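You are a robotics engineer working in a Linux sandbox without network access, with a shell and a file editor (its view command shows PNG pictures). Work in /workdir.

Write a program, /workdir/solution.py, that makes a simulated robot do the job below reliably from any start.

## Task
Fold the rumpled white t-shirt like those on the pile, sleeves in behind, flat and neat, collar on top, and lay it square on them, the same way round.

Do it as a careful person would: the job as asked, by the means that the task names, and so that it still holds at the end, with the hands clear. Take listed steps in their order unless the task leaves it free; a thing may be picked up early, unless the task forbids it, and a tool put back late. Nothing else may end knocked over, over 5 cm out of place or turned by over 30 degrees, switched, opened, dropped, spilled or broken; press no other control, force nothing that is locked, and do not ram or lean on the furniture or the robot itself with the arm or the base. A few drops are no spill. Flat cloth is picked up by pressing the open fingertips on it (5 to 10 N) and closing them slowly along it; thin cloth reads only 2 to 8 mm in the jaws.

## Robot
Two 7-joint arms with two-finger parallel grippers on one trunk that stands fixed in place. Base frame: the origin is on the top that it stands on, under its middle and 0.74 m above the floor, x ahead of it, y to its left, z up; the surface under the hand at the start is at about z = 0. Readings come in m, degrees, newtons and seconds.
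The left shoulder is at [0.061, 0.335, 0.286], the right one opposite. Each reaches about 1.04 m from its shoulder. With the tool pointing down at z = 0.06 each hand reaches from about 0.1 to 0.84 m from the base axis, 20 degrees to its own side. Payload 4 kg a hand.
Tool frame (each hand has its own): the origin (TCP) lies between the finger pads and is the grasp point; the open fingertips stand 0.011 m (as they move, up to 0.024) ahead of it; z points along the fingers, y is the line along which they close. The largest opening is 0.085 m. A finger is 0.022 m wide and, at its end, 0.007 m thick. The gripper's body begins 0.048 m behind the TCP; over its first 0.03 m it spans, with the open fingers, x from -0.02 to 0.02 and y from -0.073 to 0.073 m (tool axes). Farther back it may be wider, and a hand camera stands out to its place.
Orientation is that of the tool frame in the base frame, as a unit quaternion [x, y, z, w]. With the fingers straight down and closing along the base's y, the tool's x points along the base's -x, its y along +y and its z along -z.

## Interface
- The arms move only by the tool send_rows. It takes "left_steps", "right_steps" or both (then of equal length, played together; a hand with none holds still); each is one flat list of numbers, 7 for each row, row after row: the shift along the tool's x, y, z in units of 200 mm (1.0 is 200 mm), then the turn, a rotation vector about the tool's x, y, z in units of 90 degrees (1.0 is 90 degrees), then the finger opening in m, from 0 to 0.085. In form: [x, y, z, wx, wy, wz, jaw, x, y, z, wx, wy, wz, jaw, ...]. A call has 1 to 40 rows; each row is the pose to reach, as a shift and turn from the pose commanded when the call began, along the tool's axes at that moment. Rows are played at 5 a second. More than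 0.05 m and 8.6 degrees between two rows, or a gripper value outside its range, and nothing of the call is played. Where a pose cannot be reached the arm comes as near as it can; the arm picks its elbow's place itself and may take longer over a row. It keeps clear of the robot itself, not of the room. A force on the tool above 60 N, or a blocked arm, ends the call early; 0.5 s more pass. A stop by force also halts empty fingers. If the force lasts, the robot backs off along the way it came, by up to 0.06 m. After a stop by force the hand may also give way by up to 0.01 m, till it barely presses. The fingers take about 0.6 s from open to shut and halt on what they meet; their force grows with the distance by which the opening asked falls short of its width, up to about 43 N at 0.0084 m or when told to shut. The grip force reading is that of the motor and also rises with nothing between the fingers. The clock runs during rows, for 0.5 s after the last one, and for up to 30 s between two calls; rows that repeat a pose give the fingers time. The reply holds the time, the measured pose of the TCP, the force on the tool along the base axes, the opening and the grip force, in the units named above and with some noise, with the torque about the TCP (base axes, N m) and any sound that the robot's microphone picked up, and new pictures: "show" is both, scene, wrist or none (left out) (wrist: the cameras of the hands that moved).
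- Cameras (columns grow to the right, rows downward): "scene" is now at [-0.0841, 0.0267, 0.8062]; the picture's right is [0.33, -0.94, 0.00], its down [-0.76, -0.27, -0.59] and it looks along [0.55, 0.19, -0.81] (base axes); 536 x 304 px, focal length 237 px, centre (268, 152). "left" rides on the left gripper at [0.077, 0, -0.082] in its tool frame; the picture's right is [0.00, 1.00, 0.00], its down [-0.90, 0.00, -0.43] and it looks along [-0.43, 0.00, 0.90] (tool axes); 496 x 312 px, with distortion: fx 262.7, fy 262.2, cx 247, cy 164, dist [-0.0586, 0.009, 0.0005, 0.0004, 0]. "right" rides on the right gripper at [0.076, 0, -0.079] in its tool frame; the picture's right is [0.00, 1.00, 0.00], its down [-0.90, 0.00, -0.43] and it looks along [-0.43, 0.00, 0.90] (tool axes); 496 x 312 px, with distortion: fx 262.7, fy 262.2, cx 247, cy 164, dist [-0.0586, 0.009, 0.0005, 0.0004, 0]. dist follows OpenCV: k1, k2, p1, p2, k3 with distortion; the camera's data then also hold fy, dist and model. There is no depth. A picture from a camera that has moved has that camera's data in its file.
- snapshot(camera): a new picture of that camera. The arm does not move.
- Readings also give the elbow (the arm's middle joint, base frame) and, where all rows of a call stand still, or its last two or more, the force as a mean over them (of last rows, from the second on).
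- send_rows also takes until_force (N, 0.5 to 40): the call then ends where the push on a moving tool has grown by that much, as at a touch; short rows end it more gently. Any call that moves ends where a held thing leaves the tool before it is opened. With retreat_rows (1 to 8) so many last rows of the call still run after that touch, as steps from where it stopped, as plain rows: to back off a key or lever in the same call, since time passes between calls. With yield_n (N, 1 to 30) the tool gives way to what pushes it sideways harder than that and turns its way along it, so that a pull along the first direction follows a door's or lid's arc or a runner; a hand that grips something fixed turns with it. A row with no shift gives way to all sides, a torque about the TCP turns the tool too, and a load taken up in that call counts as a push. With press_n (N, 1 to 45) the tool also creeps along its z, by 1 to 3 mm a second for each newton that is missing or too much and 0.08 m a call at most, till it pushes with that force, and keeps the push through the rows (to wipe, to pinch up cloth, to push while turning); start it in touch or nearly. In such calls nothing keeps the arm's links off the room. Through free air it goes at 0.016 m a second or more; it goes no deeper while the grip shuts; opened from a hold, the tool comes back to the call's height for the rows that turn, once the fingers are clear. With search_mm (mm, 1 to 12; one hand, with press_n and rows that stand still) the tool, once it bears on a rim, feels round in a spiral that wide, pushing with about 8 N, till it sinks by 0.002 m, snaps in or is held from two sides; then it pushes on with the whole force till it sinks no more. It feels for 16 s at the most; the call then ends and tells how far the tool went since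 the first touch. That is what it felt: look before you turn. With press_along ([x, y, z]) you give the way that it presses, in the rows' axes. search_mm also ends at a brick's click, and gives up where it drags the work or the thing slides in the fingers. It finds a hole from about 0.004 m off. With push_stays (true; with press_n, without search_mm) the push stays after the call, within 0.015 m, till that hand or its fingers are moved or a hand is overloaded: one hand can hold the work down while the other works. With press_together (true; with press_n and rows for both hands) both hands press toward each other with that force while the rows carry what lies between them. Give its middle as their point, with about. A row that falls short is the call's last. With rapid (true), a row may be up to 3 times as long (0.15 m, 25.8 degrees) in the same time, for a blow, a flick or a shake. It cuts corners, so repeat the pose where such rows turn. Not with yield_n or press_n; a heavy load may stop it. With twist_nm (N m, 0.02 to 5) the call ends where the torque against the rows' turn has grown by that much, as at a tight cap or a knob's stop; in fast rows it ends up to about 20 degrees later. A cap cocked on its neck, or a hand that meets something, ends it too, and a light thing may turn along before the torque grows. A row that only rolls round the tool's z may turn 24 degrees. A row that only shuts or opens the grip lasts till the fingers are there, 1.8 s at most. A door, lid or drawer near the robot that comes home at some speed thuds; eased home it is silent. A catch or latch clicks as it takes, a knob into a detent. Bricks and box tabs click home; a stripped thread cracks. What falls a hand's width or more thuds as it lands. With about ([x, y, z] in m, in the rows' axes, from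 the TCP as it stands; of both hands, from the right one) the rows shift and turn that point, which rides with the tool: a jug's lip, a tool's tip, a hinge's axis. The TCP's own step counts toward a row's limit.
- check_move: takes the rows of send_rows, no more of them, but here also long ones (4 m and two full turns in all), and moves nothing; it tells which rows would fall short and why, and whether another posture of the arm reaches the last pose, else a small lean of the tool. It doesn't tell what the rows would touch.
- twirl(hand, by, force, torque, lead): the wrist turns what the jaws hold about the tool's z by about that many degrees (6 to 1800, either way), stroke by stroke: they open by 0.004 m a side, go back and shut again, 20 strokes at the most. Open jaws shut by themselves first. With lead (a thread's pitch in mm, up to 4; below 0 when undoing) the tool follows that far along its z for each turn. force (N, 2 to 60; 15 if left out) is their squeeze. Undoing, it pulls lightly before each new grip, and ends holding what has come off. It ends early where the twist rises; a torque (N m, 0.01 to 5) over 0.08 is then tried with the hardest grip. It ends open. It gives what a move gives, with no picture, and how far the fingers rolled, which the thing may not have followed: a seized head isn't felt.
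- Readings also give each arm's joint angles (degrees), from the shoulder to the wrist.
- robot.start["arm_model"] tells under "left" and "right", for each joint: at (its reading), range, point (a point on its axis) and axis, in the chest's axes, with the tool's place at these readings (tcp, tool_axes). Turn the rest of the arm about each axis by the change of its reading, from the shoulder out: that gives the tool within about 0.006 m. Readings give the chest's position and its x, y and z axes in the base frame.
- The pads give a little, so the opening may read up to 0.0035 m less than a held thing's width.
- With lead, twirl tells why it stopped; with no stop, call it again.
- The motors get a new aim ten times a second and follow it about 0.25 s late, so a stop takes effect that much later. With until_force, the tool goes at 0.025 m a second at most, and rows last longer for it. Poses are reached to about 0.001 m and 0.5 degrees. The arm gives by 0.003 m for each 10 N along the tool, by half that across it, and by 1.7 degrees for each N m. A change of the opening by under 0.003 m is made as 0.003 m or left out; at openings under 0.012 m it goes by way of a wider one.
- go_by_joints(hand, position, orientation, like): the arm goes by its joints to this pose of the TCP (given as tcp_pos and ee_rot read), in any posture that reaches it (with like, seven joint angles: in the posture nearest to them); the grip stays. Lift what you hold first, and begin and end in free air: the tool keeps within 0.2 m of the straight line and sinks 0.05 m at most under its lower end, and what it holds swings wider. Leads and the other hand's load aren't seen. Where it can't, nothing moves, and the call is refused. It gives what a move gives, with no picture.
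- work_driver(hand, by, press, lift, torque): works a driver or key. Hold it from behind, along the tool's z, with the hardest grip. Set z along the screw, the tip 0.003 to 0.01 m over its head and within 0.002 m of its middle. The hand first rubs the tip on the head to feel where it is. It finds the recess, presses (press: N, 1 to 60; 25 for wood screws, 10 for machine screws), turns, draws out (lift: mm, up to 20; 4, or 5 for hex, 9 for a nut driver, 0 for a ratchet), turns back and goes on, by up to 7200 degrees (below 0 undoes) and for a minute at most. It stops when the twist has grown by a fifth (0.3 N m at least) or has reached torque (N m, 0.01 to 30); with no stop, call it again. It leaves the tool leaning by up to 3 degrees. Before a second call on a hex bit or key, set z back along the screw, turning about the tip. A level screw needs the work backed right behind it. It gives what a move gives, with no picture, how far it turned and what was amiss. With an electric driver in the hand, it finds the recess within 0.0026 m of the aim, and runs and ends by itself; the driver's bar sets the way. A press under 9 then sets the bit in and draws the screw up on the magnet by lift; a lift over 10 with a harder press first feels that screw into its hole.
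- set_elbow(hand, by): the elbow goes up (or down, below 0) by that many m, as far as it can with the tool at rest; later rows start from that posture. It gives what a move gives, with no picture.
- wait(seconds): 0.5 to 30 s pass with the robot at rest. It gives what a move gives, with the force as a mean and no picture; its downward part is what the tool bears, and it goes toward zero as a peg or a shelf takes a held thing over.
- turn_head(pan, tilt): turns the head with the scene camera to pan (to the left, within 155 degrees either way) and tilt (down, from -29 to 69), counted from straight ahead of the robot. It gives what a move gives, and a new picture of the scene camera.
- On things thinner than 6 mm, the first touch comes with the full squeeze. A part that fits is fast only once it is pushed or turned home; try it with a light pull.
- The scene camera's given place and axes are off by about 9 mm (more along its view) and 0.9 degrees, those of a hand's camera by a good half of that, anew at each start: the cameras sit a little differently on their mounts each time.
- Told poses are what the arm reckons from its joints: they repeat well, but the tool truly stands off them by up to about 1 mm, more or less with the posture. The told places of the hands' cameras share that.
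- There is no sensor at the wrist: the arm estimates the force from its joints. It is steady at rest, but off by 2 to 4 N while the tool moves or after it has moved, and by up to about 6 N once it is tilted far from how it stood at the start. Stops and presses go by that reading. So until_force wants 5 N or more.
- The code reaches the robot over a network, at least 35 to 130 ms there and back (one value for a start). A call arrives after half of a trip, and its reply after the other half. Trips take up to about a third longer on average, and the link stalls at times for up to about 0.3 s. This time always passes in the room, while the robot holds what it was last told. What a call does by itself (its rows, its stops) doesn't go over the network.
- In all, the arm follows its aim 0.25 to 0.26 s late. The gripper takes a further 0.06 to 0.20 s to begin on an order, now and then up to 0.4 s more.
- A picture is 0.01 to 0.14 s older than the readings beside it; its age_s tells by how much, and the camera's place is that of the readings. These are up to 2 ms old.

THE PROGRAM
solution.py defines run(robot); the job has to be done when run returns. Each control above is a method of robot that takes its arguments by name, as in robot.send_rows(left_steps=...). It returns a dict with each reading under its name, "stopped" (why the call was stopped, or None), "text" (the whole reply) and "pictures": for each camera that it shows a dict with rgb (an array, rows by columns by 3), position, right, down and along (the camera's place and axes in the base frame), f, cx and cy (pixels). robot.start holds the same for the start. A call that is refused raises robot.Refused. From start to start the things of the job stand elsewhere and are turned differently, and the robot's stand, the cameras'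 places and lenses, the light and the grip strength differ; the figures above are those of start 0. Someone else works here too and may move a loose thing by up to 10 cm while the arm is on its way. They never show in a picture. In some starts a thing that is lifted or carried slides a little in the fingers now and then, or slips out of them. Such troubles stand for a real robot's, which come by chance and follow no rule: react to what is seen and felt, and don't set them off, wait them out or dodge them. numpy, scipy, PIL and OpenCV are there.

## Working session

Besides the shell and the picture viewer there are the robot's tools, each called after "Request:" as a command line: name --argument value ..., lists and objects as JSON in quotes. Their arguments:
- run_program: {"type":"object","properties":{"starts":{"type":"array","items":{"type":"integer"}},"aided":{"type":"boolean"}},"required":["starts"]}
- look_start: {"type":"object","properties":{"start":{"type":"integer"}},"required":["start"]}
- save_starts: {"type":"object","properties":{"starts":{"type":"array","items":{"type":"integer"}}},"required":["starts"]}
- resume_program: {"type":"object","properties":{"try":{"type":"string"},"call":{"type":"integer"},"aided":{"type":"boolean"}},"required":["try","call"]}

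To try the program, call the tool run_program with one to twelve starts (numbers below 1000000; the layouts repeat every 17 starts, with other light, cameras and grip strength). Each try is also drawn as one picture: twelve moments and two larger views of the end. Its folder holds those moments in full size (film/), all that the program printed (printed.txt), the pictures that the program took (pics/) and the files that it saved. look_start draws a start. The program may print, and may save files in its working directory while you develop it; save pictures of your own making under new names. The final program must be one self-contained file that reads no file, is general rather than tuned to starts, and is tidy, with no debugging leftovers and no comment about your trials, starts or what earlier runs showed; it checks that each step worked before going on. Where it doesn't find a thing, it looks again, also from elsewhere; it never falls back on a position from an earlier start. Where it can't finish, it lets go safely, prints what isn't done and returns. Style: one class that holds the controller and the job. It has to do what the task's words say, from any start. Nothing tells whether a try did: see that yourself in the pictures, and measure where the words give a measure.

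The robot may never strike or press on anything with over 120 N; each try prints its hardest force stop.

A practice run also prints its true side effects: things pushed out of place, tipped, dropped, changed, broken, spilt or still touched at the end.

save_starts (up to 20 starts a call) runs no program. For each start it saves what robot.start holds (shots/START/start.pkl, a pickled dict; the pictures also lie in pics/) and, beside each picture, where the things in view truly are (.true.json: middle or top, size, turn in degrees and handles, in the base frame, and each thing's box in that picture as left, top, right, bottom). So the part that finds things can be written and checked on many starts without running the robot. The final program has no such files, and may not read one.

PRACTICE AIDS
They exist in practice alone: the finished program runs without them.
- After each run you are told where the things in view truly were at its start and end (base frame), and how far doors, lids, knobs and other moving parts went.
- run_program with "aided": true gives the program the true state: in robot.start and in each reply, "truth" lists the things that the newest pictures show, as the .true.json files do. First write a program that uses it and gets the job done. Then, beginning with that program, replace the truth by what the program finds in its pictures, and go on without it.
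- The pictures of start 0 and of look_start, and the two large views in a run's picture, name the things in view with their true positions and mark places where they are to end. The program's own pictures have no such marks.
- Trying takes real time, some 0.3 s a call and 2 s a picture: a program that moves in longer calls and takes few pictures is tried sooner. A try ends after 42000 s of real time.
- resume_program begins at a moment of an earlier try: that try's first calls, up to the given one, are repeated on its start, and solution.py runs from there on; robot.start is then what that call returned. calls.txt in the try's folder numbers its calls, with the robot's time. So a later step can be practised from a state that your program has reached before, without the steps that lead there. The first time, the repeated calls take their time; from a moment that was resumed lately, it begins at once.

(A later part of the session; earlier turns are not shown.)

```bash
cd /workdir; sed -n 700,1130p job.py
```

```text
    @staticmethod
    def eye_pose(camera, height, heading, tilt=0.0):
        """The pose that puts a hand's camera over a place, looking down or tilted along the heading."""
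        lean = tilt + np.radians(19)
        return pose(camera + heading * (0.082 * np.sin(lean) - 0.077 * np.cos(lean)),
                    height - 0.082 * np.cos(lean) - 0.077 * np.sin(lean), np.angle(heading), heading * lean, 0.085)

    def viewpoint(self, hand, eye, target):
        """The cost of taking a hand to a pose with the other one out of sight, and the postures for it."""
        q = self.follow(hand, self.posture(hand, eye), np.array([eye, eye]))[-1]
        park, cost = self.parking(OTHER[hand], q[None], target)
        return cost + self.strain(hand, q, eye)[0], {hand: q, OTHER[hand]: park}

    def shoot_from(self, hand, goals):
        self.travel(goals)
        self.move({hand: [changed(self.pose_of(hand), jaw=0.085)]}, "wrist")

    def watch(self, target, height, hands=HANDS):
        """Brings a hand's camera over a place and takes a picture; returns that hand."""
        options = []
        for hand, farther in product(hands, (0, 0.06, 0.12)):
            out, distance = unit(target - BASE[hand]), abs(target - BASE[hand])
            reach = np.clip(distance, 0.39, 0.66) + farther
            eye = self.eye_pose(BASE[hand] + out * reach, height, out, np.arctan2(distance - reach, height))
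            cost, goals = self.viewpoint(hand, eye, target)
            cost += 8 * farther + abs(place(eye) - place(self.pose_of(hand))) + over(abs(distance - 0.48), 0.18, 0.1)
            options.append((cost + self.random.normal(0, self.doubt), hand, goals))
        _, hand, goals = min(options, key=lambda option: option[0])
        self.shoot_from(hand, goals)
        return hand

    def calibrate(self, hand, target):
        """Finds how far a hand's camera is off, from two pictures taken at one spot near a target, half a turn apart."""
        spots = target + grid(0, 0.36, 0.09).ravel()
        out = unit(spots - BASE[hand])
        off = (target - spots) / out
        eyes = self.eye_pose(spots[:, None], 0.46, out[:, None] * np.array([1j, -1j]))
        cost = self.strain(hand, self.posture(hand, eyes), eyes)[0].sum(1) + (off.real / 0.2) ** 2 + (off.imag / 0.1) ** 2
        best = np.argmin(cost + over(0.38, np.abs(spots - BASE[hand]), 0.05))
        cells, details = grid(spots[best], 0.4), []
        for eye in eyes[best]:
            self.shoot_from(hand, self.viewpoint(hand, eye, spots[best])[1])
            view = self.top_view(hand, cells, with_pile=False)
            shade = np.log(view.rgb[..., 2] + 4)
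            detail = np.clip(cv2.GaussianBlur(shade, (0, 0), 1) - cv2.GaussianBlur(shade, (0, 0), 4), -0.1, 0.1)
            details.append((detail, grown(view.visible, -8) & (self.room(cells, False) > -0.02)))
        (first, seen), (last, also_seen) = details
        shared = (grown(seen, -14) & also_seen)[14:-14, 14:-14].astype("f4")
        scores = cv2.matchTemplate(first, last[14:-14, 14:-14], cv2.TM_CCORR_NORMED, mask=shared)
        shift = complex(*np.subtract(np.unravel_index(scores.argmax(), scores.shape), 14)) * CELL / 2
        if scores.max() > 0.5 and abs(shift) < 0.017:
            self.camera_shifts[hand] = [dot(shift, place(np.asarray(self.picture(hand)[axis]))) for axis in ("right", "down")]

    def calibrate_cameras(self):
        for hand in HANDS:
            if hand not in self.camera_shifts:
                with self.recovering():
                    self.calibrate(hand, self.last_seen)

    @staticmethod
    def box_round(view, mask, way=None):
        """The rectangle round a blob; its length runs the nearest to a given way."""
        points = view.cells[border(mask)]
        _, size, angle = cv2.minAreaRect(np.c_[points.real, points.imag].astype("f4"))
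        along = np.exp(1j * np.radians(angle + (90 if size[1] > size[0] else 0)))
        along *= 1j ** np.round(np.angle((way or along) / along) / (np.pi / 2))
        slants = np.angle(((np.roll(points, 24) - points) / along) ** 4) / 4
        along *= np.exp(1j * np.append(slants[np.abs(slants) < 0.17], 0).mean())
        local = view.cells[mask] / along
        ends = [np.percentile(part, [0.5, 99.5]) for part in (local.real, local.imag)]
        length, width = (np.ptp(end) + 2 * CELL for end in ends)
        return SimpleNamespace(centre=along * complex(ends[0].mean(), ends[1].mean()), way=along,
                               length=length, width=width, fill=mask.sum() * CELL ** 2 / (size[0] * size[1]))

    def find_pile(self):
        """Finds the pile's outline, height and collar side; its way points to the collar."""
        for spot in self.likely_places():
            with self.recovering():
                hand = self.watch(spot, 0.5)
                view = self.top_view(hand, grid(spot, 0.5), 0.03)
                boxes = [self.box_round(view, mask) for mask in self.blobs(view, 0.012)]
                for box in sorted(boxes, key=lambda b: -b.fill):
                    if box.fill > 0.8 and self.measure_pile(box.centre):
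                        return
        raise Stuck("the pile of folded shirts was not found")

    def measure_pile(self, centre):
        """Measures what may be the pile, from above and from aside; returns whether it is."""
        hand = self.watch(centre, 0.42)
        box, above = self.pile_in_view(hand, centre, 0.04), self.picture(hand)
        if box:
            aside = centre + 1j * unit(centre - BASE[hand]) * np.array([0.13, -0.13])
            self.watch(aside[np.abs(aside - 0.4).argmin()], 0.42, [hand])
            cells = grid(box.centre, 0.15)
            top = self.height_from(above, self.picture(hand), cells, box_distance(cells, box) < -0.025)
            box = top and self.pile_in_view(self.watch(box.centre, 0.42, [hand]), box.centre, top)
            self.pile = box or self.pile
        return bool(box)

    def feel_pile(self):
        """Touches the top of the pile to make sure of its height."""
        heights = self.pile.top + FINGER + np.array([0.025, -0.025])
        across = np.exp(1j * np.radians([0, 45, 90, 135]))[:, None, None]
        choice = self.choose(self.plan(self.pile.centre, heights, across, 0.0, hover=0.17))
        self.approach(choice, 0.0)
        hand, (hover, above, below) = choice.hands[0], choice.poses[0, :3]
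        self.move({hand: [above]})
        self.now = self.robot.send_rows(until_force=6, **self.steps_for(self.rows_through({hand: [below]}, 0.002)))
        touched, felt = self.now["stopped"], self.pose_of(hand)
        self.move({hand: [above, hover]})
        if touched and felt[2] < above[2] - 0.005:
            self.pile.top = felt[2] - self.pinching(felt, 0, 0, 0)[2]

    def box_in_view(self, hand, centre, z, way=None):
        """The rectangle round the cloth near a place, pile and all; None if there is none."""
        view = self.top_view(hand, grid(centre, 0.35), z, with_pile=False)
        mask = min(self.blobs(view, 0.012), key=lambda m: abs(view.cells[m].mean() - centre), default=None)
        if mask is None or abs(view.cells[mask].mean() - centre) > 0.15:
            return None
        self.view, view.z, view.with_pile = self.outlined(view, mask), z, False
        return self.box_round(view, mask, way)

    def pile_in_view(self, hand, centre, top):
        box = self.box_in_view(hand, centre, top - 0.005)
        if not box or box.fill < 0.88 or not 0.14 < box.width < box.length < 0.35:
            return None
        ink = self.view.ink & grown(self.view.mask, -4)
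        if ink.any() and dot(self.view.cells[ink].mean() - box.centre, box.way) > 0:
            box.way = -box.way
        box.top = top
        return box

    def pile_has_moved(self):
        """Measures the pile's place again."""
        pile = self.pile
        centre, way = pile.centre, pile.way
        for _ in range(2):
            last = pile.centre
            box = self.box_in_view(self.watch(last, 0.42), last, pile.top + (0.01 if self.loaded else -0.005), pile.way)
            if box and max(abs(box.length - pile.length), abs(box.width - pile.width)) < 0.02 + 0.04 * self.loaded:
                pile.centre, pile.way = box.centre, box.way
            if abs(pile.centre - last) < 0.03:
                break
        moved = abs(pile.centre - centre) + 0.15 * abs(pile.way - way) > 0.015
        if moved:
            self.folding_places, self.pushes = None, self.pushes if self.home else None
        return moved

    def height_from(self, one, other, cells, mask):
        """The height at which two pictures of a level surface agree best; None if they agree at none."""
        heights, scores = np.arange(0.005, 0.15, 0.002), []
        for z in heights:
            a, b = (self.flattened(picture, cells, z)[0] for picture in (one, other))
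            a, b = ((cv2.GaussianBlur(im, (0, 0), 1) / (cv2.GaussianBlur(im, (0, 0), 6) + 1))[mask] for im in (a, b))
            scores.append(np.corrcoef(a.ravel(), b.ravel())[0, 1])
        return heights[np.argmax(scores)] if max(scores) > max(0.6, np.median(scores) + 0.2) else None

    def outlined(self, view, mask):
        """Adds one blob to a view, with the points of its outline that are plainly seen."""
        ring = border(mask)
        view.mask, view.ring, view.plain = mask, view.cells[ring], grown(view.seen, -3)[ring]
        view.outline, view.centre = view.ring[view.plain], view.cells[mask].mean()
        view.cut = view.ring[grown(view.free & ~view.seen, 3)[ring] & grown(view.free, -8)[ring]]
        return view

    def look(self, height=0.56, z=0.004):
        """A top view of the whole shirt, whose edges are taken to lie at z."""
        for spots in ([] if self.last_seen is None else [self.last_seen], self.likely_places()):
            for spot in spots:
                views, cells, target, view = [], grid(spot, 0.55), spot, None
                while len(views) < 3:
                    views.append(self.top_view(self.watch(target, height), cells, z))
                    if views[-1].vacated.sum() * CELL ** 2 > 0.002 and self.pile_has_moved():
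                        raise Mishap("the pile has moved")
                    whole = self.merged(views)
                    masks = self.blobs(whole, 0.008)
                    if not masks:
                        break
                    view = self.outlined(whole, masks[0])
                    if len(view.cut) < 8 and abs(view.centre - spot) < 0.12 + len(views) - 1:
                        break
                    target = view.centre
                    if len(view.cut) >= 8:
                        target = (view.cut[len(view.cut) // 4] + view.cut.mean()) / 2
                if view and len(view.outline) > 40:
                    self.view, self.last_seen, view.z, view.with_pile = view, view.centre, z, True
                    return view
        raise Stuck("the shirt was not found")

    # ------------------------------------------------------- reading the shirt

    def pattern_distance(self, at):
        return sample(self.pattern_field, self.pattern_cells, at)

    @staticmethod
    def mirrored(at, normal, offset):
        return at - 2 * normal * (dot(at - MIDDLE, normal) - offset)

    def creased_distance(self, at, normal, offset):
        """Signed distance to the outline of a shirt that is folded over along one line."""
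        both = np.minimum(self.pattern_distance(at), self.pattern_distance(self.mirrored(at, normal, offset)))
        return np.maximum(both, dot(at - MIDDLE, normal) - offset)

    def list_creases(self):
        """Lines along which the shirt may lie folded over, with its middle and area then."""
        cells, creases = grid(MIDDLE, 0.36, 0.01).ravel(), []
        lines = [(angle, offset) for angle in np.radians(np.arange(0, 360, 10)) for offset in np.arange(0, 0.22, 0.02)]
        for angle, offset in lines + [(0, 0.5)]:
            inside = self.creased_distance(cells, np.exp(1j * angle), offset) < 0
            creases.append((angle, offset, cells[inside].mean(), inside.sum() * 1e-4))
        return [np.array(column) for column in zip(*creases)]

    @staticmethod
    def fitted(view, distance, guess):
        """Fits origin, turn and further numbers of a shape to the outline in a view."""
        def misses(p, at):
            return distance((at - complex(p[0], p[1])) * np.exp(-1j * p[2]), *p[3:])
        p = optimize.least_squares(misses, guess, args=(view.outline[::3],), loss="cauchy", f_scale=0.005,
                                   diff_step=None, x_scale=0.05, max_nfev=40).x
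        near = view.seen[::2, ::2] & (np.abs(view.cells[::2, ::2] - view.centre) < 0.45)
        model, real = misses(p, view.cells[::2, ::2][near]) < 0, view.mask[::2, ::2][near]
        return SimpleNamespace(origin=complex(p[0], p[1]), way=np.exp(1j * p[2]), rest=p[3:],
                               match=(model & real).sum() / max(1, (model | real).sum()),
                               miss=np.minimum(np.abs(misses(p, view.outline)), 0.02).mean())

    def recognise(self, view):
        """The shirt that explains a view best, flat or folded over along one line."""
        area = view.mask.sum() * CELL ** 2
        angle, offset, middle, size = self.creases
        near = np.argsort(np.abs(np.log(size / area / 1.05)))[:220]
        angle, offset, middle = angle[near], offset[near], middle[near]
        points = view.outline[np.linspace(0, len(view.outline) - 1, 50).astype(int)] - view.centre
        turns = np.radians(np.arange(0, 360, 7.5))
        local = points * np.exp(-1j * turns)[:, None, None] + middle[:, None]
        misses = np.abs(self.creased_distance(local, np.exp(1j * angle)[:, None], offset[:, None])).mean(-1)
        fits = []
        for _ in range(14):
            turn, i = np.unravel_index(misses.argmin(), misses.shape)
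            origin = view.centre - middle[i] * np.exp(1j * turns[turn])
            fits.append(self.fitted(view, lambda at, a, d: self.creased_distance(at, np.exp(1j * a), d),
                                    [origin.real, origin.imag, turns[turn], angle[i], offset[i]]))
            misses[np.ix_(np.cos(turns - turns[turn]) > 0.95,
                          (np.cos(angle - angle[i]) > 0.9) & (np.abs(offset - offset[i]) < 0.05))] = 9
        return min(fits, key=lambda fit: fit.miss - 0.03 * fit.match)

    def flat_fit(self, view):
        """The flat shirt that comes nearest to a view."""
        turns = np.radians(np.arange(0, 360, 7.5))
        local = (view.outline[::6] - view.centre) * np.exp(-1j * turns)[:, None] + MIDDLE
        misses = np.abs(self.pattern_distance(local)).mean(1)
        dips = np.flatnonzero((misses <= np.roll(misses, 1)) & (misses <= np.roll(misses, -1)))
        origins = view.centre - MIDDLE * np.exp(1j * turns)
        return min((self.fitted(view, self.pattern_distance, [origins[i].real, origins[i].imag, turns[i]])
                    for i in dips), key=lambda fit: fit.miss - 0.03 * fit.match)

    @staticmethod
    def edge_near(view, at, inward, limit=0.05):
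        """Where a line toward the cloth meets its edge near a place; None if it does not."""
        line = at + inward * np.arange(-limit, limit + 0.02, 0.001)
        covered = sample(view.mask, view.cells, line[:, None] + inward * 1j * np.array([-0.006, 0, 0.006])).mean(1) > 0.5
        starts = np.flatnonzero(~covered[:-21] & covered[1:-20] & covered[20:-1])
        return line[min(starts, key=lambda i: abs(line[i] - at))] if len(starts) else None

    def pairs_to_hold(self, view, fit):
        """Shoulders or hem corners that lie free, and which way their front will face when lifted."""
        normal, offset = np.exp(1j * fit.rest[0]), fit.rest[1]
        pairs = []
        for name, (spot, sense, _) in HOLDS.items():
            spots = np.array([spot, np.conj(spot)])
            bites = spots + sense * BITE
            beyond, opposite = dot(bites - MIDDLE, normal) - offset, self.mirrored(bites, normal, offset)
            covered = (self.pattern_distance(opposite) < 0) & (np.abs(opposite.imag) < HALF_WIDTH) & (np.abs(beyond) > 0.04)
            if covered.any() or (beyond.min() < -0.015 and beyond.max() > 0.015):
                continue
            lies = (lambda at: self.mirrored(at, normal, offset)) if beyond.sum() > 0 else (lambda at: at)
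            inward = fit.way * unit(lies(bites[0]) - lies(spots[0]))
            edges = [self.edge_near(view, fit.origin + fit.way * lies(s), inward) for s in spots]
            if None in edges:
                continue
            local = lies((view.cells[view.ink & grown(view.mask, -2)] - fit.origin) / fit.way)
            chest = (local.real > 0.17) & (local.real < (0.36 if name == "shoulders" else 0.25))
            face_up = chest.sum() * CELL ** 2 > 1.2e-4
            pairs.append(SimpleNamespace(name=name, held=np.array(edges) + BITE * inward, inward=inward,
                                         front=inward if face_up else -inward))
        return pairs

    def grips_on_outline(self, view):
        """Places on the outline to pinch, their inward directions, and how much each looks like a cuff or hem."""
        ring = ndimage.gaussian_filter1d(view.ring.real, 2, mode="wrap") + 1j * ndimage.gaussian_filter1d(
            view.ring.imag, 2, mode="wrap")
        inward = 1j * unit(np.roll(ring, -6) - np.roll(ring, 6))
        if sample(view.mask, view.cells, ring + 0.008 * inward).mean() < 0.5:
            inward = -inward
        patch = ring[:, None, None] + inward[:, None, None] * (
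            np.arange(0.002, 0.026, 0.001)[:, None] + 1j * np.linspace(-0.016, 0.016, 9))
        shade = sample(np.log(view.rgb.max(-1) + 4), view.cells, patch)
        line = np.minimum(shade[:, :-8], shade[:, 8:]) - shade[:, 4:-4]
        stitched = np.clip(np.percentile(line, 30, axis=2).max(1) / 0.08, 0, 1)
        disc = grid(0, 0.045, 0.006).ravel()
        bulk = sample(view.mask, view.cells, ring[:, None] + disc[np.abs(disc) < 0.045]).mean(1)
        firm = sample(view.mask, view.cells, patch[:, -8:]).mean((1, 2)) > 0.9
        merit = np.where(view.plain & firm, stitched + 2 * (0.5 - bulk), -9)
        peaks = np.flatnonzero(merit == ndimage.maximum_filter1d(merit, 15, mode="wrap"))
        best = peaks[np.argsort(-merit[peaks])[:8]]
        return ring[best], inward[best], merit[best]

    # ---------------------------------------------------------------- handling

    def holds(self, hand):
        return self.jaw[hand] == 0 and self.now[hand + "_grip_width"] > 0.0008

    def still_there(self, hand):
        """Whether the newest picture of a hand shows the cloth below it where it was seen before."""
        below, eye = place(self.pose_of(hand)), self.picture(hand)["position"]
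        cells = grid(below, 0.2)
        sights = cells + (cells - place(eye)) * np.linspace(0, self.view.z, 5)[:, None, None] / (eye[2] - self.view.z)
        cloth, seen = (sample(mask, self.view.cells, sights, 0) > 0 for mask in (self.view.mask, self.view.seen))
        bare, cloth, seen = ~grown(cloth.any(0), 5), cloth[0], seen.all(0)
        view = self.top_view(hand, cells, self.view.z, self.view.with_pile, bare)
        known = view.seen & seen & (np.abs(cells - below) < 0.09)
        wrong = known & np.where(view.cloth, bare, grown(cloth, -5))
        return (view.seen & bare).sum() < 30 or wrong.sum() <= 0.08 * known.sum()

    @staticmethod
    def pinching(p, inward, width, gap):
        """The pose at which the fingertips, that far apart, stand gap over the table with the inner one at p."""
        lean = abs(place(p[4:]))
        ahead = np.interp(width, [0, 0.03, 0.05], [FINGER, 0.0232, 0.0205])
        return changed(p, -inward * width / 2, ahead * np.cos(lean) + 0.009 * np.sin(lean) + gap, width)

    def approach(self, choice, opening):
        """Brings the open fingers over their places, parks an idle arm and makes sure that the work can be done."""
        if choice.cost > FEASIBLE:
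            raise Mishap("the arms cannot do that there")
        goals, hovers = {}, {}
        for hand, poses, q in zip(choice.hands, choice.poses, choice.postures):
            goals[hand], hovers[hand] = q, [changed(poses[0], jaw=opening)]
            if len(choice.hands) == 1:
                passed = self.follow(hand, q, between(poses, 5))
                goals[OTHER[hand]] = self.parking(OTHER[hand], passed, place(poses[0]))[0]
        self.travel(goals)
        self.move(hovers, "wrist")
        if not all(self.still_there(hand) for hand in choice.hands):
            raise Mishap("the cloth has moved")
        if not self.in_reach(dict(zip(choice.hands, choice.poses[:, 1:]))):
            raise Mishap("the arms would fall short")

    def pinch(self, choice, gap, opening):
        """Presses the open fingertips on the cloth and closes the outer finger toward the inner one."""
        empty = {hand: (poses[1], inward) for hand, poses, inward in zip(choice.hands, choice.poses, choice.inward)}

        def go(*stages):
            self.move({hand: [self.pinching(*spot, share * opening, gap + above) for share, above in stages]
                       for hand, spot in empty.items()})

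        for _ in range(3):
            go((1, 0.02), (1, 0.005), (1, 0), (1, 0), (0.74, 0), (0.48, 0), (0, 0), (0, 0), (0, 0))
            empty = {hand: (changed(p, 0.005 * inward), inward) for hand, (p, inward) in empty.items()
                     if not self.holds(hand)}
            if not empty:
                return
            go((0, 0.02), (1, 0.02))
            gap -= 0.001
        raise Mishap("the cloth was not caught")

    def handle(self, choice, gap=0.0005, opening=0.03, gently=False):
        """Pinches the cloth, takes it along the chosen ways and lets it go, brushing over its edge unless gently."""
        self.approach(choice, opening)
        self.pinch(choice, gap, opening)
        self.trail, ways = dict(zip(choice.hands, choice.poses[:, 1:-2])), {}
        for hand, poses in zip(choice.hands, choice.poses):
            end, swept, lifted = (changed(p, jaw=opening) for p in poses[-3:])
            release = [changed(end, jaw=0.017), swept] if gently else [end, changed((end + swept) / 2, z=end[2] + 0.002)]
            ways[hand] = [*poses[2:-2], poses[-3], *release, swept, lifted]
        self.move(ways)
        self.trail, self.doubt = {}, 0.0

    @contextmanager
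    def recovering(self):
        """After a mishap in the steps within, frees the hands for another try."""
        try:
            yield
        except Mishap as mishap:
            print("trying again:", mishap)
            self.let_go()

    def let_go(self):
        """Takes held cloth back the way it came, opens the hands and raises them."""
        trail, self.trail = self.trail, {}
        self.doubt = min(self.doubt + 0.7, 2.8)
        try:
            if any(self.holds(hand) for hand in trail):
                fine = {hand: between(poses, 8) for hand, poses in trail.items()}
                reached = sum(np.linalg.norm(poses[:, :3] - self.pose_of(hand)[:3], axis=1)
                              for hand, poses in fine.items()).argmin()
                self.move({hand: [changed(p, z=max(p[2], 0.05)) for p in poses[[reached, *range(reached // 8 * 8, -1, -8)]]]
                           for hand, poses in fine.items()})
        except Mishap as mishap:
            print("letting go here:", mishap)
        for hand in HANDS:
            p = changed(self.pose_of(hand), jaw=max(self.jaw[hand], 0.05))
            try:
                self.move({hand: [p, changed(p, z=max(p[2], HOVER))]})
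            except Mishap as mishap:
                print(f"the {hand} hand stays low:", mishap)

    @staticmethod
    def laying(held, inward, lifted, end, way, turn, drop, drag, stretch=0.0):
        """Ways on which two hands lift cloth that then hangs by drop, turn it and draw it down flat along way."""
        centre, low, high = held.mean(-1), FINGER + drop + 0.025, FINGER + drop + 0.05
        start, off = end - way * (drop + drag), (held - centre[..., None])[..., None]
        centres = np.stack(np.broadcast_arrays(centre, lifted, (lifted + start) / 2, start, end - 0.05 * way, end), 1)
        turns = np.exp(1j * np.angle(turn)[:, None] * np.array([0, 0.3, 0.65, 1, 1, 1]))[:, None]
        apart = off + unit(off) * stretch * np.array([0, 0.3, 0.5, 0.5, 0.5, 0.5])
        return (centres[:, None] + apart * turns,
                np.array([FINGER, high, high, low, 0.06, FINGER + 0.008]), np.asarray(inward)[..., None] * turns)

    # ------------------------------------------------------------ spreading out

    def draw_out(self, view, grips, level=0.0):
        """Hangs the shirt up by one of the grips, which lie on that level, and draws it down in a line; returns its end."""
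        edge, inward, merit = grips
        strip = (np.linspace(-0.05, 0.48, 12)[:, None] + 1j * np.array([-0.08, 0, 0.08])).ravel()
        tip, way, cost = self.placements(strip, np.array([0, 0.46]), 4)
        cost += self.plan(tip[:, None, None] + way[:, None, None] * np.array([[0.03], [0.44]]), FINGER,
                          way[:, None, None] * np.array([[1], [-1]])).cost
        lines = tip[:, None] + way[:, None] * np.array([-0.06, 0.2, 0.42, 0.46])
        heights = np.array([FINGER + level, 0.3, 0.56, 0.33, 0.08, FINGER + 0.008])
        dragging = self.plan(lines[:, None], heights[2:], way[:, None, None]).cost + np.abs(tip - view.centre)
        line, grip = combinations(np.argsort(cost + dragging)[:30], np.arange(len(edge)))
        held = edge[grip] + BITE * inward[grip]
```

```bash
cd /workdir; sed -n 1130,1420p job.py
```

```text
        held = edge[grip] + BITE * inward[grip]
        at = np.c_[held, (view.centre + 0.6 * held + 0.4 * lines[line, 0]) / 2, lines[line]]
        across = inward[grip, None] * np.exp(1j * np.angle(-way[line] / inward[grip])[:, None] * [0, 0.25, 0.55, 0.85, 1, 1])
        choice = self.choose(self.plan(at[:, None], heights, across[:, None], hover=HOVER + level),
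                             cost[line] - 6 * merit[grip] + over(0.03, self.room(edge[grip], not level), 0.01))
        best = line[choice.index]
        self.handle(choice, level + 0.0005)
        self.last_seen = tip[best] + 0.23 * way[best]
        return lines[best, -1] + 0.04 * way[best]

    @staticmethod
    def far_ends(view, near):
        """The two ends of a drawn-out shirt, the one near a place first, and the ways into the cloth there."""
        far = view.ring[np.abs(view.ring - near).argmax()]
        tips = np.array([view.ring[np.argmax(np.abs(view.ring - far) - 0.3 * np.abs(view.ring - near))], far])
        inward = np.array([unit(view.cells[view.mask & (np.abs(view.cells - tip) < 0.05)].mean() - tip) for tip in tips])
        return tips + 0.004 * inward, inward

    def spreading_places(self):
        """Places where a shirt held by two far ends can be laid so that its other corners come within reach."""
        points = (np.linspace(-0.32, 0.02, 7)[:, None] + 1j * np.linspace(-0.2, 0.2, 9)).ravel()
        origin, way, cost = self.placements(points, np.array([0.21j, -0.21j, -0.28 + 0.14j, -0.28 - 0.14j]), 5, 0.02)
        for pair, inward in (([-0.27 + 0.135j, -0.27 - 0.135j], 1), ([-0.11 + 0.17j, -0.26 - 0.03j], 0.8 - 0.6j),
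                             ([-0.11 - 0.17j, -0.26 + 0.03j], 0.8 + 0.6j)):
            at = origin[:, None, None] + way[:, None, None] * np.array(pair)[:, None]
            cost = cost + 0.5 * np.minimum(self.plan(at, FINGER, inward * way[:, None, None]).cost, 3 * FEASIBLE)
        at = origin[:, None, None] + way[:, None, None] * (np.array([[0.2j], [-0.2j]]) + [-0.36, 0])
        descent = self.plan(at, FINGER + np.array([0.315, 0.008]), 1j * way[:, None, None]).cost
        best = np.argsort(cost + descent + over(descent, 0.7 * FEASIBLE, 1))[:70]
        return origin[best], way[best], cost[best]

    def open_up(self, view, ends, inward):
        """Lifts the shirt by its two far ends and lays it out between the hands."""
        held = ends + BITE * inward
        line, places = unit(held[0] - held[1]), self.spreading_places()
        index, lifted = combinations(np.arange(len(places[0])), [held.mean(), (held.mean() + EASY_SPOT) / 2])
        origin, way, cost = (part[index] for part in places)
        turn = 1j * way / line * np.sign(dot(1j * way, line) + 1e-6)
        choice = self.choose(self.plan(*self.laying(held, inward, lifted, origin, way, turn, 0.29, 0.07)),
                             cost + np.abs(origin - 0.3 * way - held.mean()) + 5 * np.abs(lifted - held.mean()))
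        self.handle(choice)
        self.last_seen = origin[choice.index] - 0.14 * way[choice.index]

    def folding_cost(self, origin, way):
        """How hard the hardest fold is for a shirt face down at each of the places, and how hard all that is left."""
        line = self.pile.width / 2
        steps = [self.side_fold(np.array([0.035 + HALF_WIDTH * 1j * side, 0.305 + 0.24j * side]), side, line) for side in (1, -1)]
        steps += [self.half_fold(start + np.array([1j, -1j]) * (line - 0.025), end) for start, end in ((0, LENGTH), (LENGTH, 0))]
        here, turn = origin[:, None, None], way[:, None, None]
        costs = np.array([self.plan(here + turn * at[:, [0, 2, -1]], z[..., [0, 2, -1]], turn * across, 0.02).cost
                          for at, z, across in steps])
        some = np.maximum(costs[:2].max(0), costs[2:].min(0)) <= 1.5 * FEASIBLE
        ends = np.full((2, len(origin)), 2 * FEASIBLE)
        if some.any():
            ends[:, some] = [self.finishing_cost(origin[some], way[some], sense) for sense in (1, -1)]
        hardest = np.maximum(costs[:2].max(0), np.maximum(costs[2:], 0.6 * ends).min(0))
        return hardest, costs[:2].sum(0) + (costs[2:] + 0.7 * ends).min(0) + over(hardest, 0.6 * FEASIBLE, 1.6)

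    def shirt_points(self):
        points = grid(MIDDLE, 0.3, 0.05).ravel()
        return np.concatenate([points[self.pattern_distance(points) < 0], PATTERN, np.linspace(-0.14j, 0.14j, 6) - 0.015])

    def places_to_lay(self, name):
        """Good places to fold the shirt at, with lengths of drag, if it is laid there by the named corners."""
        if self.folding_places is None:
            handled = np.array([0.03 + 0.12j, 0.03 - 0.12j, 0.3 + 0.2j, 0.3 - 0.2j, 0.38])
            origin, way, cost = self.placements(self.shirt_points(), handled, 8, 0.025)
            self.folding_places = origin, way, cost + self.folding_cost(origin, way)[1]
        index, drag = combinations(np.argsort(self.folding_places[2])[:130], [0.065, 0.13])
        origin, way, cost = (part[index] for part in self.folding_places)
        spot, sense, drop = HOLDS[name]
        held = np.array([spot, np.conj(spot)]) + sense * BITE
        at = held[:, None] + sense * (drop + drag)[:, None, None] * np.array([1, 0])
        cost = cost + self.crowding(origin + way * at[:, :, 0].mean(1), way, np.array([-0.16j, 0, 0.16j]), 0.0) - 20 * drag
        descent = self.plan(origin[:, None, None] + way[:, None, None] * at, FINGER + np.array([drop + 0.025, 0.008]),
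                            way[:, None, None]).cost
        best = np.argsort(cost + descent)[:60]
        return origin[best], way[best], drag[best], cost[best]

    def plan_laying(self, view, pairs, wanted):
        """The best way to lift the shirt by a pair of corners and lay it face down where it can be folded."""
        options = []
        for pair in pairs:
            (spot, sense, drop), places = HOLDS[pair.name], self.places_to_lay(pair.name)
            above = (pair.held.mean() + 2 * view.centre) / 3
            index, lifted = combinations(np.arange(len(places[0])), [above, pair.held.mean(), (above + EASY_SPOT) / 2, EASY_SPOT])
            origin, way, drag, cost = (part[index] for part in places)
            line = unit(pair.held[0] - pair.held[1])
            front = 1j * line * np.sign(dot(pair.front, 1j * line))
            plan = self.plan(*self.laying(pair.held, pair.inward, lifted, origin + way * (spot.real + sense * BITE),
                                          -sense * way, -sense * way / front, drop, drag, 0.008))
            plan.middle, plan.drag = origin + MIDDLE * way, drag
            cost = cost + 8 * (pair.name != wanted) + 5 * np.abs(lifted - above) + np.abs(plan.middle - view.centre)
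            options.append(SimpleNamespace(name=pair.name, **vars(self.choose(plan, cost))))
        return min(options, key=lambda option: option.total, default=None)

    def flaws(self, view, shirt):
        """How far a shirt is from lying flat on its face where it can be folded: 1 is just good, infinite will not do."""
        local = (view.cells - shirt.origin) / shirt.way
        body = (np.abs(local.imag) < HALF_WIDTH) & (np.abs(local.real - MIDDLE) < 0.25)
        body[body] = self.pattern_distance(local[body]) < -0.006
        judged = body & (view.seen | (self.room(view.cells) < -0.005))

        def bare(part):
            return 1 - view.mask[judged & part].mean() if (judged & part).any() else 0.0

        inner = grown(view.mask, -5)
        if (bare(body) > 0.06 or shirt.match < 0.8 or bare(local.real > 0.36) > 0.3
                or (view.ink & inner).sum() * CELL ** 2 > 1.2e-4):
            return {"shape": np.inf}
        grooves = cv2.morphologyEx(cv2.GaussianBlur(np.log(view.rgb[..., 2] + 4), (0, 0), 1.3), cv2.MORPH_BLACKHAT,
                                   cv2.getStructuringElement(cv2.MORPH_ELLIPSE, (9, 9))) > 0.06
        middle = inner & (np.abs(local.imag) < 0.115) & (np.abs(local.real - 0.2) < 0.168)
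        return {"pleats": grooves[middle].sum() * CELL ** 2 / 0.0016,
                "corners": max(bare((side * local.imag > 0.11) & (local.real < 0.06)) for side in (1, -1)) / 0.35,
                "ends": max(sum(bare((np.abs(local.imag - side * 0.06) < 0.04) & end) for end in (
                    local.real < 0.04, local.real > 0.375)) for side in (1, -1)) / 0.3,
                "place": (self.folding_cost(np.array([shirt.origin]), np.array([shirt.way]))[0][0] / FEASIBLE) ** 2}

    def spread_out(self):
        """Works on the shirt till it lies flat on its face; returns its place."""
        drawn_end, draws, lays, held_by = None, 0, 0, None
        for _ in range(24):
            with self.recovering():
                view = self.look()
                if self.home and drawn_end is None:
                    self.return_pile(view.cells[view.mask][::40])
                    view = self.look()
                if drawn_end is not None and self.doubt < 2:
                    ends, inward = self.far_ends(view, drawn_end)
                    if abs(ends[0] - ends[1]) > 0.42 - 0.03 * draws:
                        self.open_up(view, ends, inward)
                        drawn_end = None
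                    else:
                        drawn_end, draws = self.draw_out(view, (ends[1:], inward[1:], np.zeros(1))), draws + 1
                    continue
                shirt = self.flat_fit(view)
                worst = max(self.flaws(view, shirt).values())
                good = worst < 1 + 0.35 * max(lays - 2, 0) + 0.2 * self.doubt
                if good and (held_by == "hem" or lays > 2 or self.doubt > 1):
                    return shirt
                fit = self.recognise(view)
                pairs = self.pairs_to_hold(view, fit) if fit.match > 0.8 and view.mask.sum() * CELL ** 2 > 0.06 else []
                choice = self.plan_laying(view, [pair for pair in pairs if pair.name == "hem" or not good],
                                          "shoulders" if held_by == "hem" else "hem")
                if good and (not choice or choice.cost > 0.7 * FEASIBLE):
                    return shirt
                if choice and choice.cost <= FEASIBLE and self.doubt < 2 and (lays % 5 < 4 or worst < 3):
                    self.handle(choice)
                    self.last_seen, held_by, lays = choice.middle, choice.name, lays + 1
                else:
                    drawn_end = self.draw_out(view, self.grips_on_outline(view))
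                    draws, lays, held_by = 0, lays + (lays % 5 == 4), None
        raise Stuck("the shirt could not be spread out flat")

    # ----------------------------------------------------------------- folding

    SENSE_BIAS = 0

    @staticmethod
    def side_fold(edges, side, line):
        """Ways on the shirt that turn points of one side over the line at that distance from its middle."""
        sleeve = edges.real[:, None] > 0.2
        line = line + 0.012 * sleeve        # the yoke folds in a wide bend, so the sleeve is taken less far
        radius = np.maximum(side * edges.imag[:, None] - SIDE_BITE - line, 0.01)
        angles = np.radians([0, 45, 90, 135, 180])
        across = line + radius * np.cos(angles) - 0.012 * angles / np.pi
        z = FINGER + (0.75 * radius + 0.008) * np.sin(angles) + 0.013 * angles / np.pi
        return edges.real[:, None] + 0.013 * sleeve * angles / np.pi + 1j * side * across, z, -1j * side

    @staticmethod
    def half_fold(edges, other_end):
        """Ways on the shirt that take one end over to the other, so that the collar ends beyond the hem."""
        sense = np.sign(other_end - edges.real.mean())
        held = edges + sense * BITE
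        angles = np.radians([0, 45, 90, 135, 180])
        radius = (other_end - 0.028 - sense * BITE - held.real)[:, None] / 2
        z = FINGER + 0.75 * np.abs(radius) * np.sin(angles) + 0.018 * angles / np.pi
        return held[:, None] + radius * (1 - np.cos(angles)), z, sense

    def plan_fold(self, shirt, at, z, inward, sweep):
        """The best way to follow ways on the shirt, pinching square to the edge or askew."""
        twists = np.array(list(product((0, 0.35, -0.35), repeat=len(at))))[..., None]
        plan = self.plan(shirt.origin + shirt.way * at, z, shirt.way * inward * np.exp(1j * twists), sweep)
        return self.choose(plan, 4 * np.abs(twists).sum((1, 2)))

    @staticmethod
    def sticking_out(view, shirt, side, line):
        """The points of the hem and of the sleeve that lie well beyond a fold line."""
        local = (view.cells[view.mask] - shirt.origin) / shirt.way
        edges = []
        for part in (local[np.abs(local.real - local.real[np.abs(local.imag) < line].min() - 0.035) < 0.012],
                     local[local.real > 0.2]):
            outmost = np.percentile(side * part.imag, 99.8 if len(part) > 3000 else 99) if len(part) else 0
            if outmost > line + 0.018:
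                edges.append(part.real[side * part.imag > outmost - 0.02].mean() + 1j * side * outmost)
        return np.array(edges)

    def refit(self, view, shirt, folded):
        """The place of a shirt and how far its sides reach, after the named side, if any, has been folded in."""
        def distance(at, reach):
            one, other = (reach if side == folded else shirt.reach[side] for side in (1, -1))
            return np.max([self.pattern_distance(at), at.imag - one, -at.imag - other], axis=0)

        fits = []
        for reach in (self.pile.width / 2, HALF_WIDTH + 0.05):
            origin = view.centre - shirt.way * self.pattern_cells[distance(self.pattern_cells, reach) < 0].mean()
            fits.append(self.fitted(view, distance, [origin.real, origin.imag, np.angle(shirt.way), reach]))
        fit = min(fits, key=lambda one: one.miss - 0.03 * one.match)
        if fit.match < 0.78:
            raise Misshapen("the shirt lost its shape")
        fit.reach = {side: fit.rest[0] if side == folded else shirt.reach[side] for side in (1, -1)}
        return fit

    def fold_sides(self, shirt):
        """Folds one side and then the other onto the back, till nothing sticks out."""
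        half, folds, view, side = self.pile.width / 2 - 0.002, 0, self.view, 0
        shirt.reach = {1: 1.0, -1: 1.0}
        for _ in range(10):
            with self.recovering():
                if view is None:
                    view = self.look()
                    shirt = self.refit(view, shirt, side)
                seen, view = view, None
                for side in (1, -1):
                    other = shirt.reach[-side]
                    line = np.clip(2 * half - other, half - 0.008, half + 0.008) if other < half + 0.025 else half
                    edges = self.sticking_out(seen, shirt, side, line if folds < 2 else max(line, half) + 0.006)
                    if len(edges):
                        break
                else:
                    return shirt
                if folds == 5:
                    break
                for some in (edges, edges[-1:]):
                    choice = self.plan_fold(shirt, *self.side_fold(some, side, line), 0.02)
                    if choice.cost <= FEASIBLE and self.doubt < 2:
                        break
                self.handle(choice, gently=True)
                folds += 1
        raise Misshapen("the sides do not stay folded")

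    def finishing_cost(self, origin, way, sense):
        """How hard stacking is after shirts at these places are folded toward the collar (sense 1) or the hem (-1)."""
        cost = self.stacking_cost(origin + way * (LENGTH / 2 + 0.108 * sense), sense * way, -way)
        return np.minimum(cost - self.places_for_pile()[1][0], 2 * FEASIBLE) - sense * self.SENSE_BIAS

    def fold_in_half(self, shirt):
        """Folds the strip in half; returns the way to the packet's open end and whether the collar is on top."""
        view, strip_area, done = self.view, self.view.mask.sum(), None
        for _ in range(5):
            with self.recovering():
                if view is None:
                    view = self.look()
                    if done and view.mask.sum() < 0.7 * strip_area:
                        return done
                    shirt = self.refit(view, shirt, 0)
                seen, view, options = view, None, []
                local = (seen.cells[seen.mask] - shirt.origin) / shirt.way
                ends = np.percentile(local.real, [0.5, 99.8])
                for sense, (end, other_end) in ((1, ends), (-1, ends[::-1])):
                    sides = np.percentile(local.imag[np.abs(local.real - end) < 0.06], [2, 98]) + [0.021, -0.021]
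                    edges = [self.edge_near(seen, shirt.origin + shirt.way * (end + 1j * across), sense * shirt.way)
                             for across in sides]
                    if None not in edges:
                        ways = self.half_fold((np.array(edges) - shirt.origin) / shirt.way, other_end)
                        choice = self.plan_fold(shirt, *ways, SWEEP)
                        options.append((choice.total + self.finishing_cost(np.array([shirt.origin]), np.array([shirt.way]),
                                                                           sense)[0], sense, choice))
                if not options:
                    break
                _, sense, choice = min(options)
                done = sense * shirt.way, sense < 0
                self.handle(choice, 0.0015)
                self.last_seen = shirt.origin + shirt.way * (MIDDLE + sense * 0.1)
                return done
        raise Misshapen("the shirt could not be folded in half")

    # ---------------------------------------------------------------- stacking

    def map_pushes(self):
        """Places for the pile, its own first, with the costs of laying the shirt on it there and of pushes between them."""
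        if self.pushes is None:
            pile = self.home or self.pile
            spots = np.array(sorted(pile.centre + pile.way * grid(0, 0.52, 0.04).ravel(), key=lambda s: abs(s - pile.centre)))
            room = self.room(spots[:, None] + pile.way * rim_of(pile), False).min(1)
            spots = spots[(room >= min(room[0], 0.035)) & (spots.real >= min(spots[0].real, 0.2))]
            shifts, graphs = spots - spots[:, None], np.full((2, len(spots), len(spots)), np.inf)
            halfway = np.array([np.abs((spot + spots)[:, None] / 2 - spots).argmin(1) for spot in spots])
            for loaded, quarter, hand in product((0, 1), range(4), HANDS):
                inward = pile.way * 1j ** quarter
```

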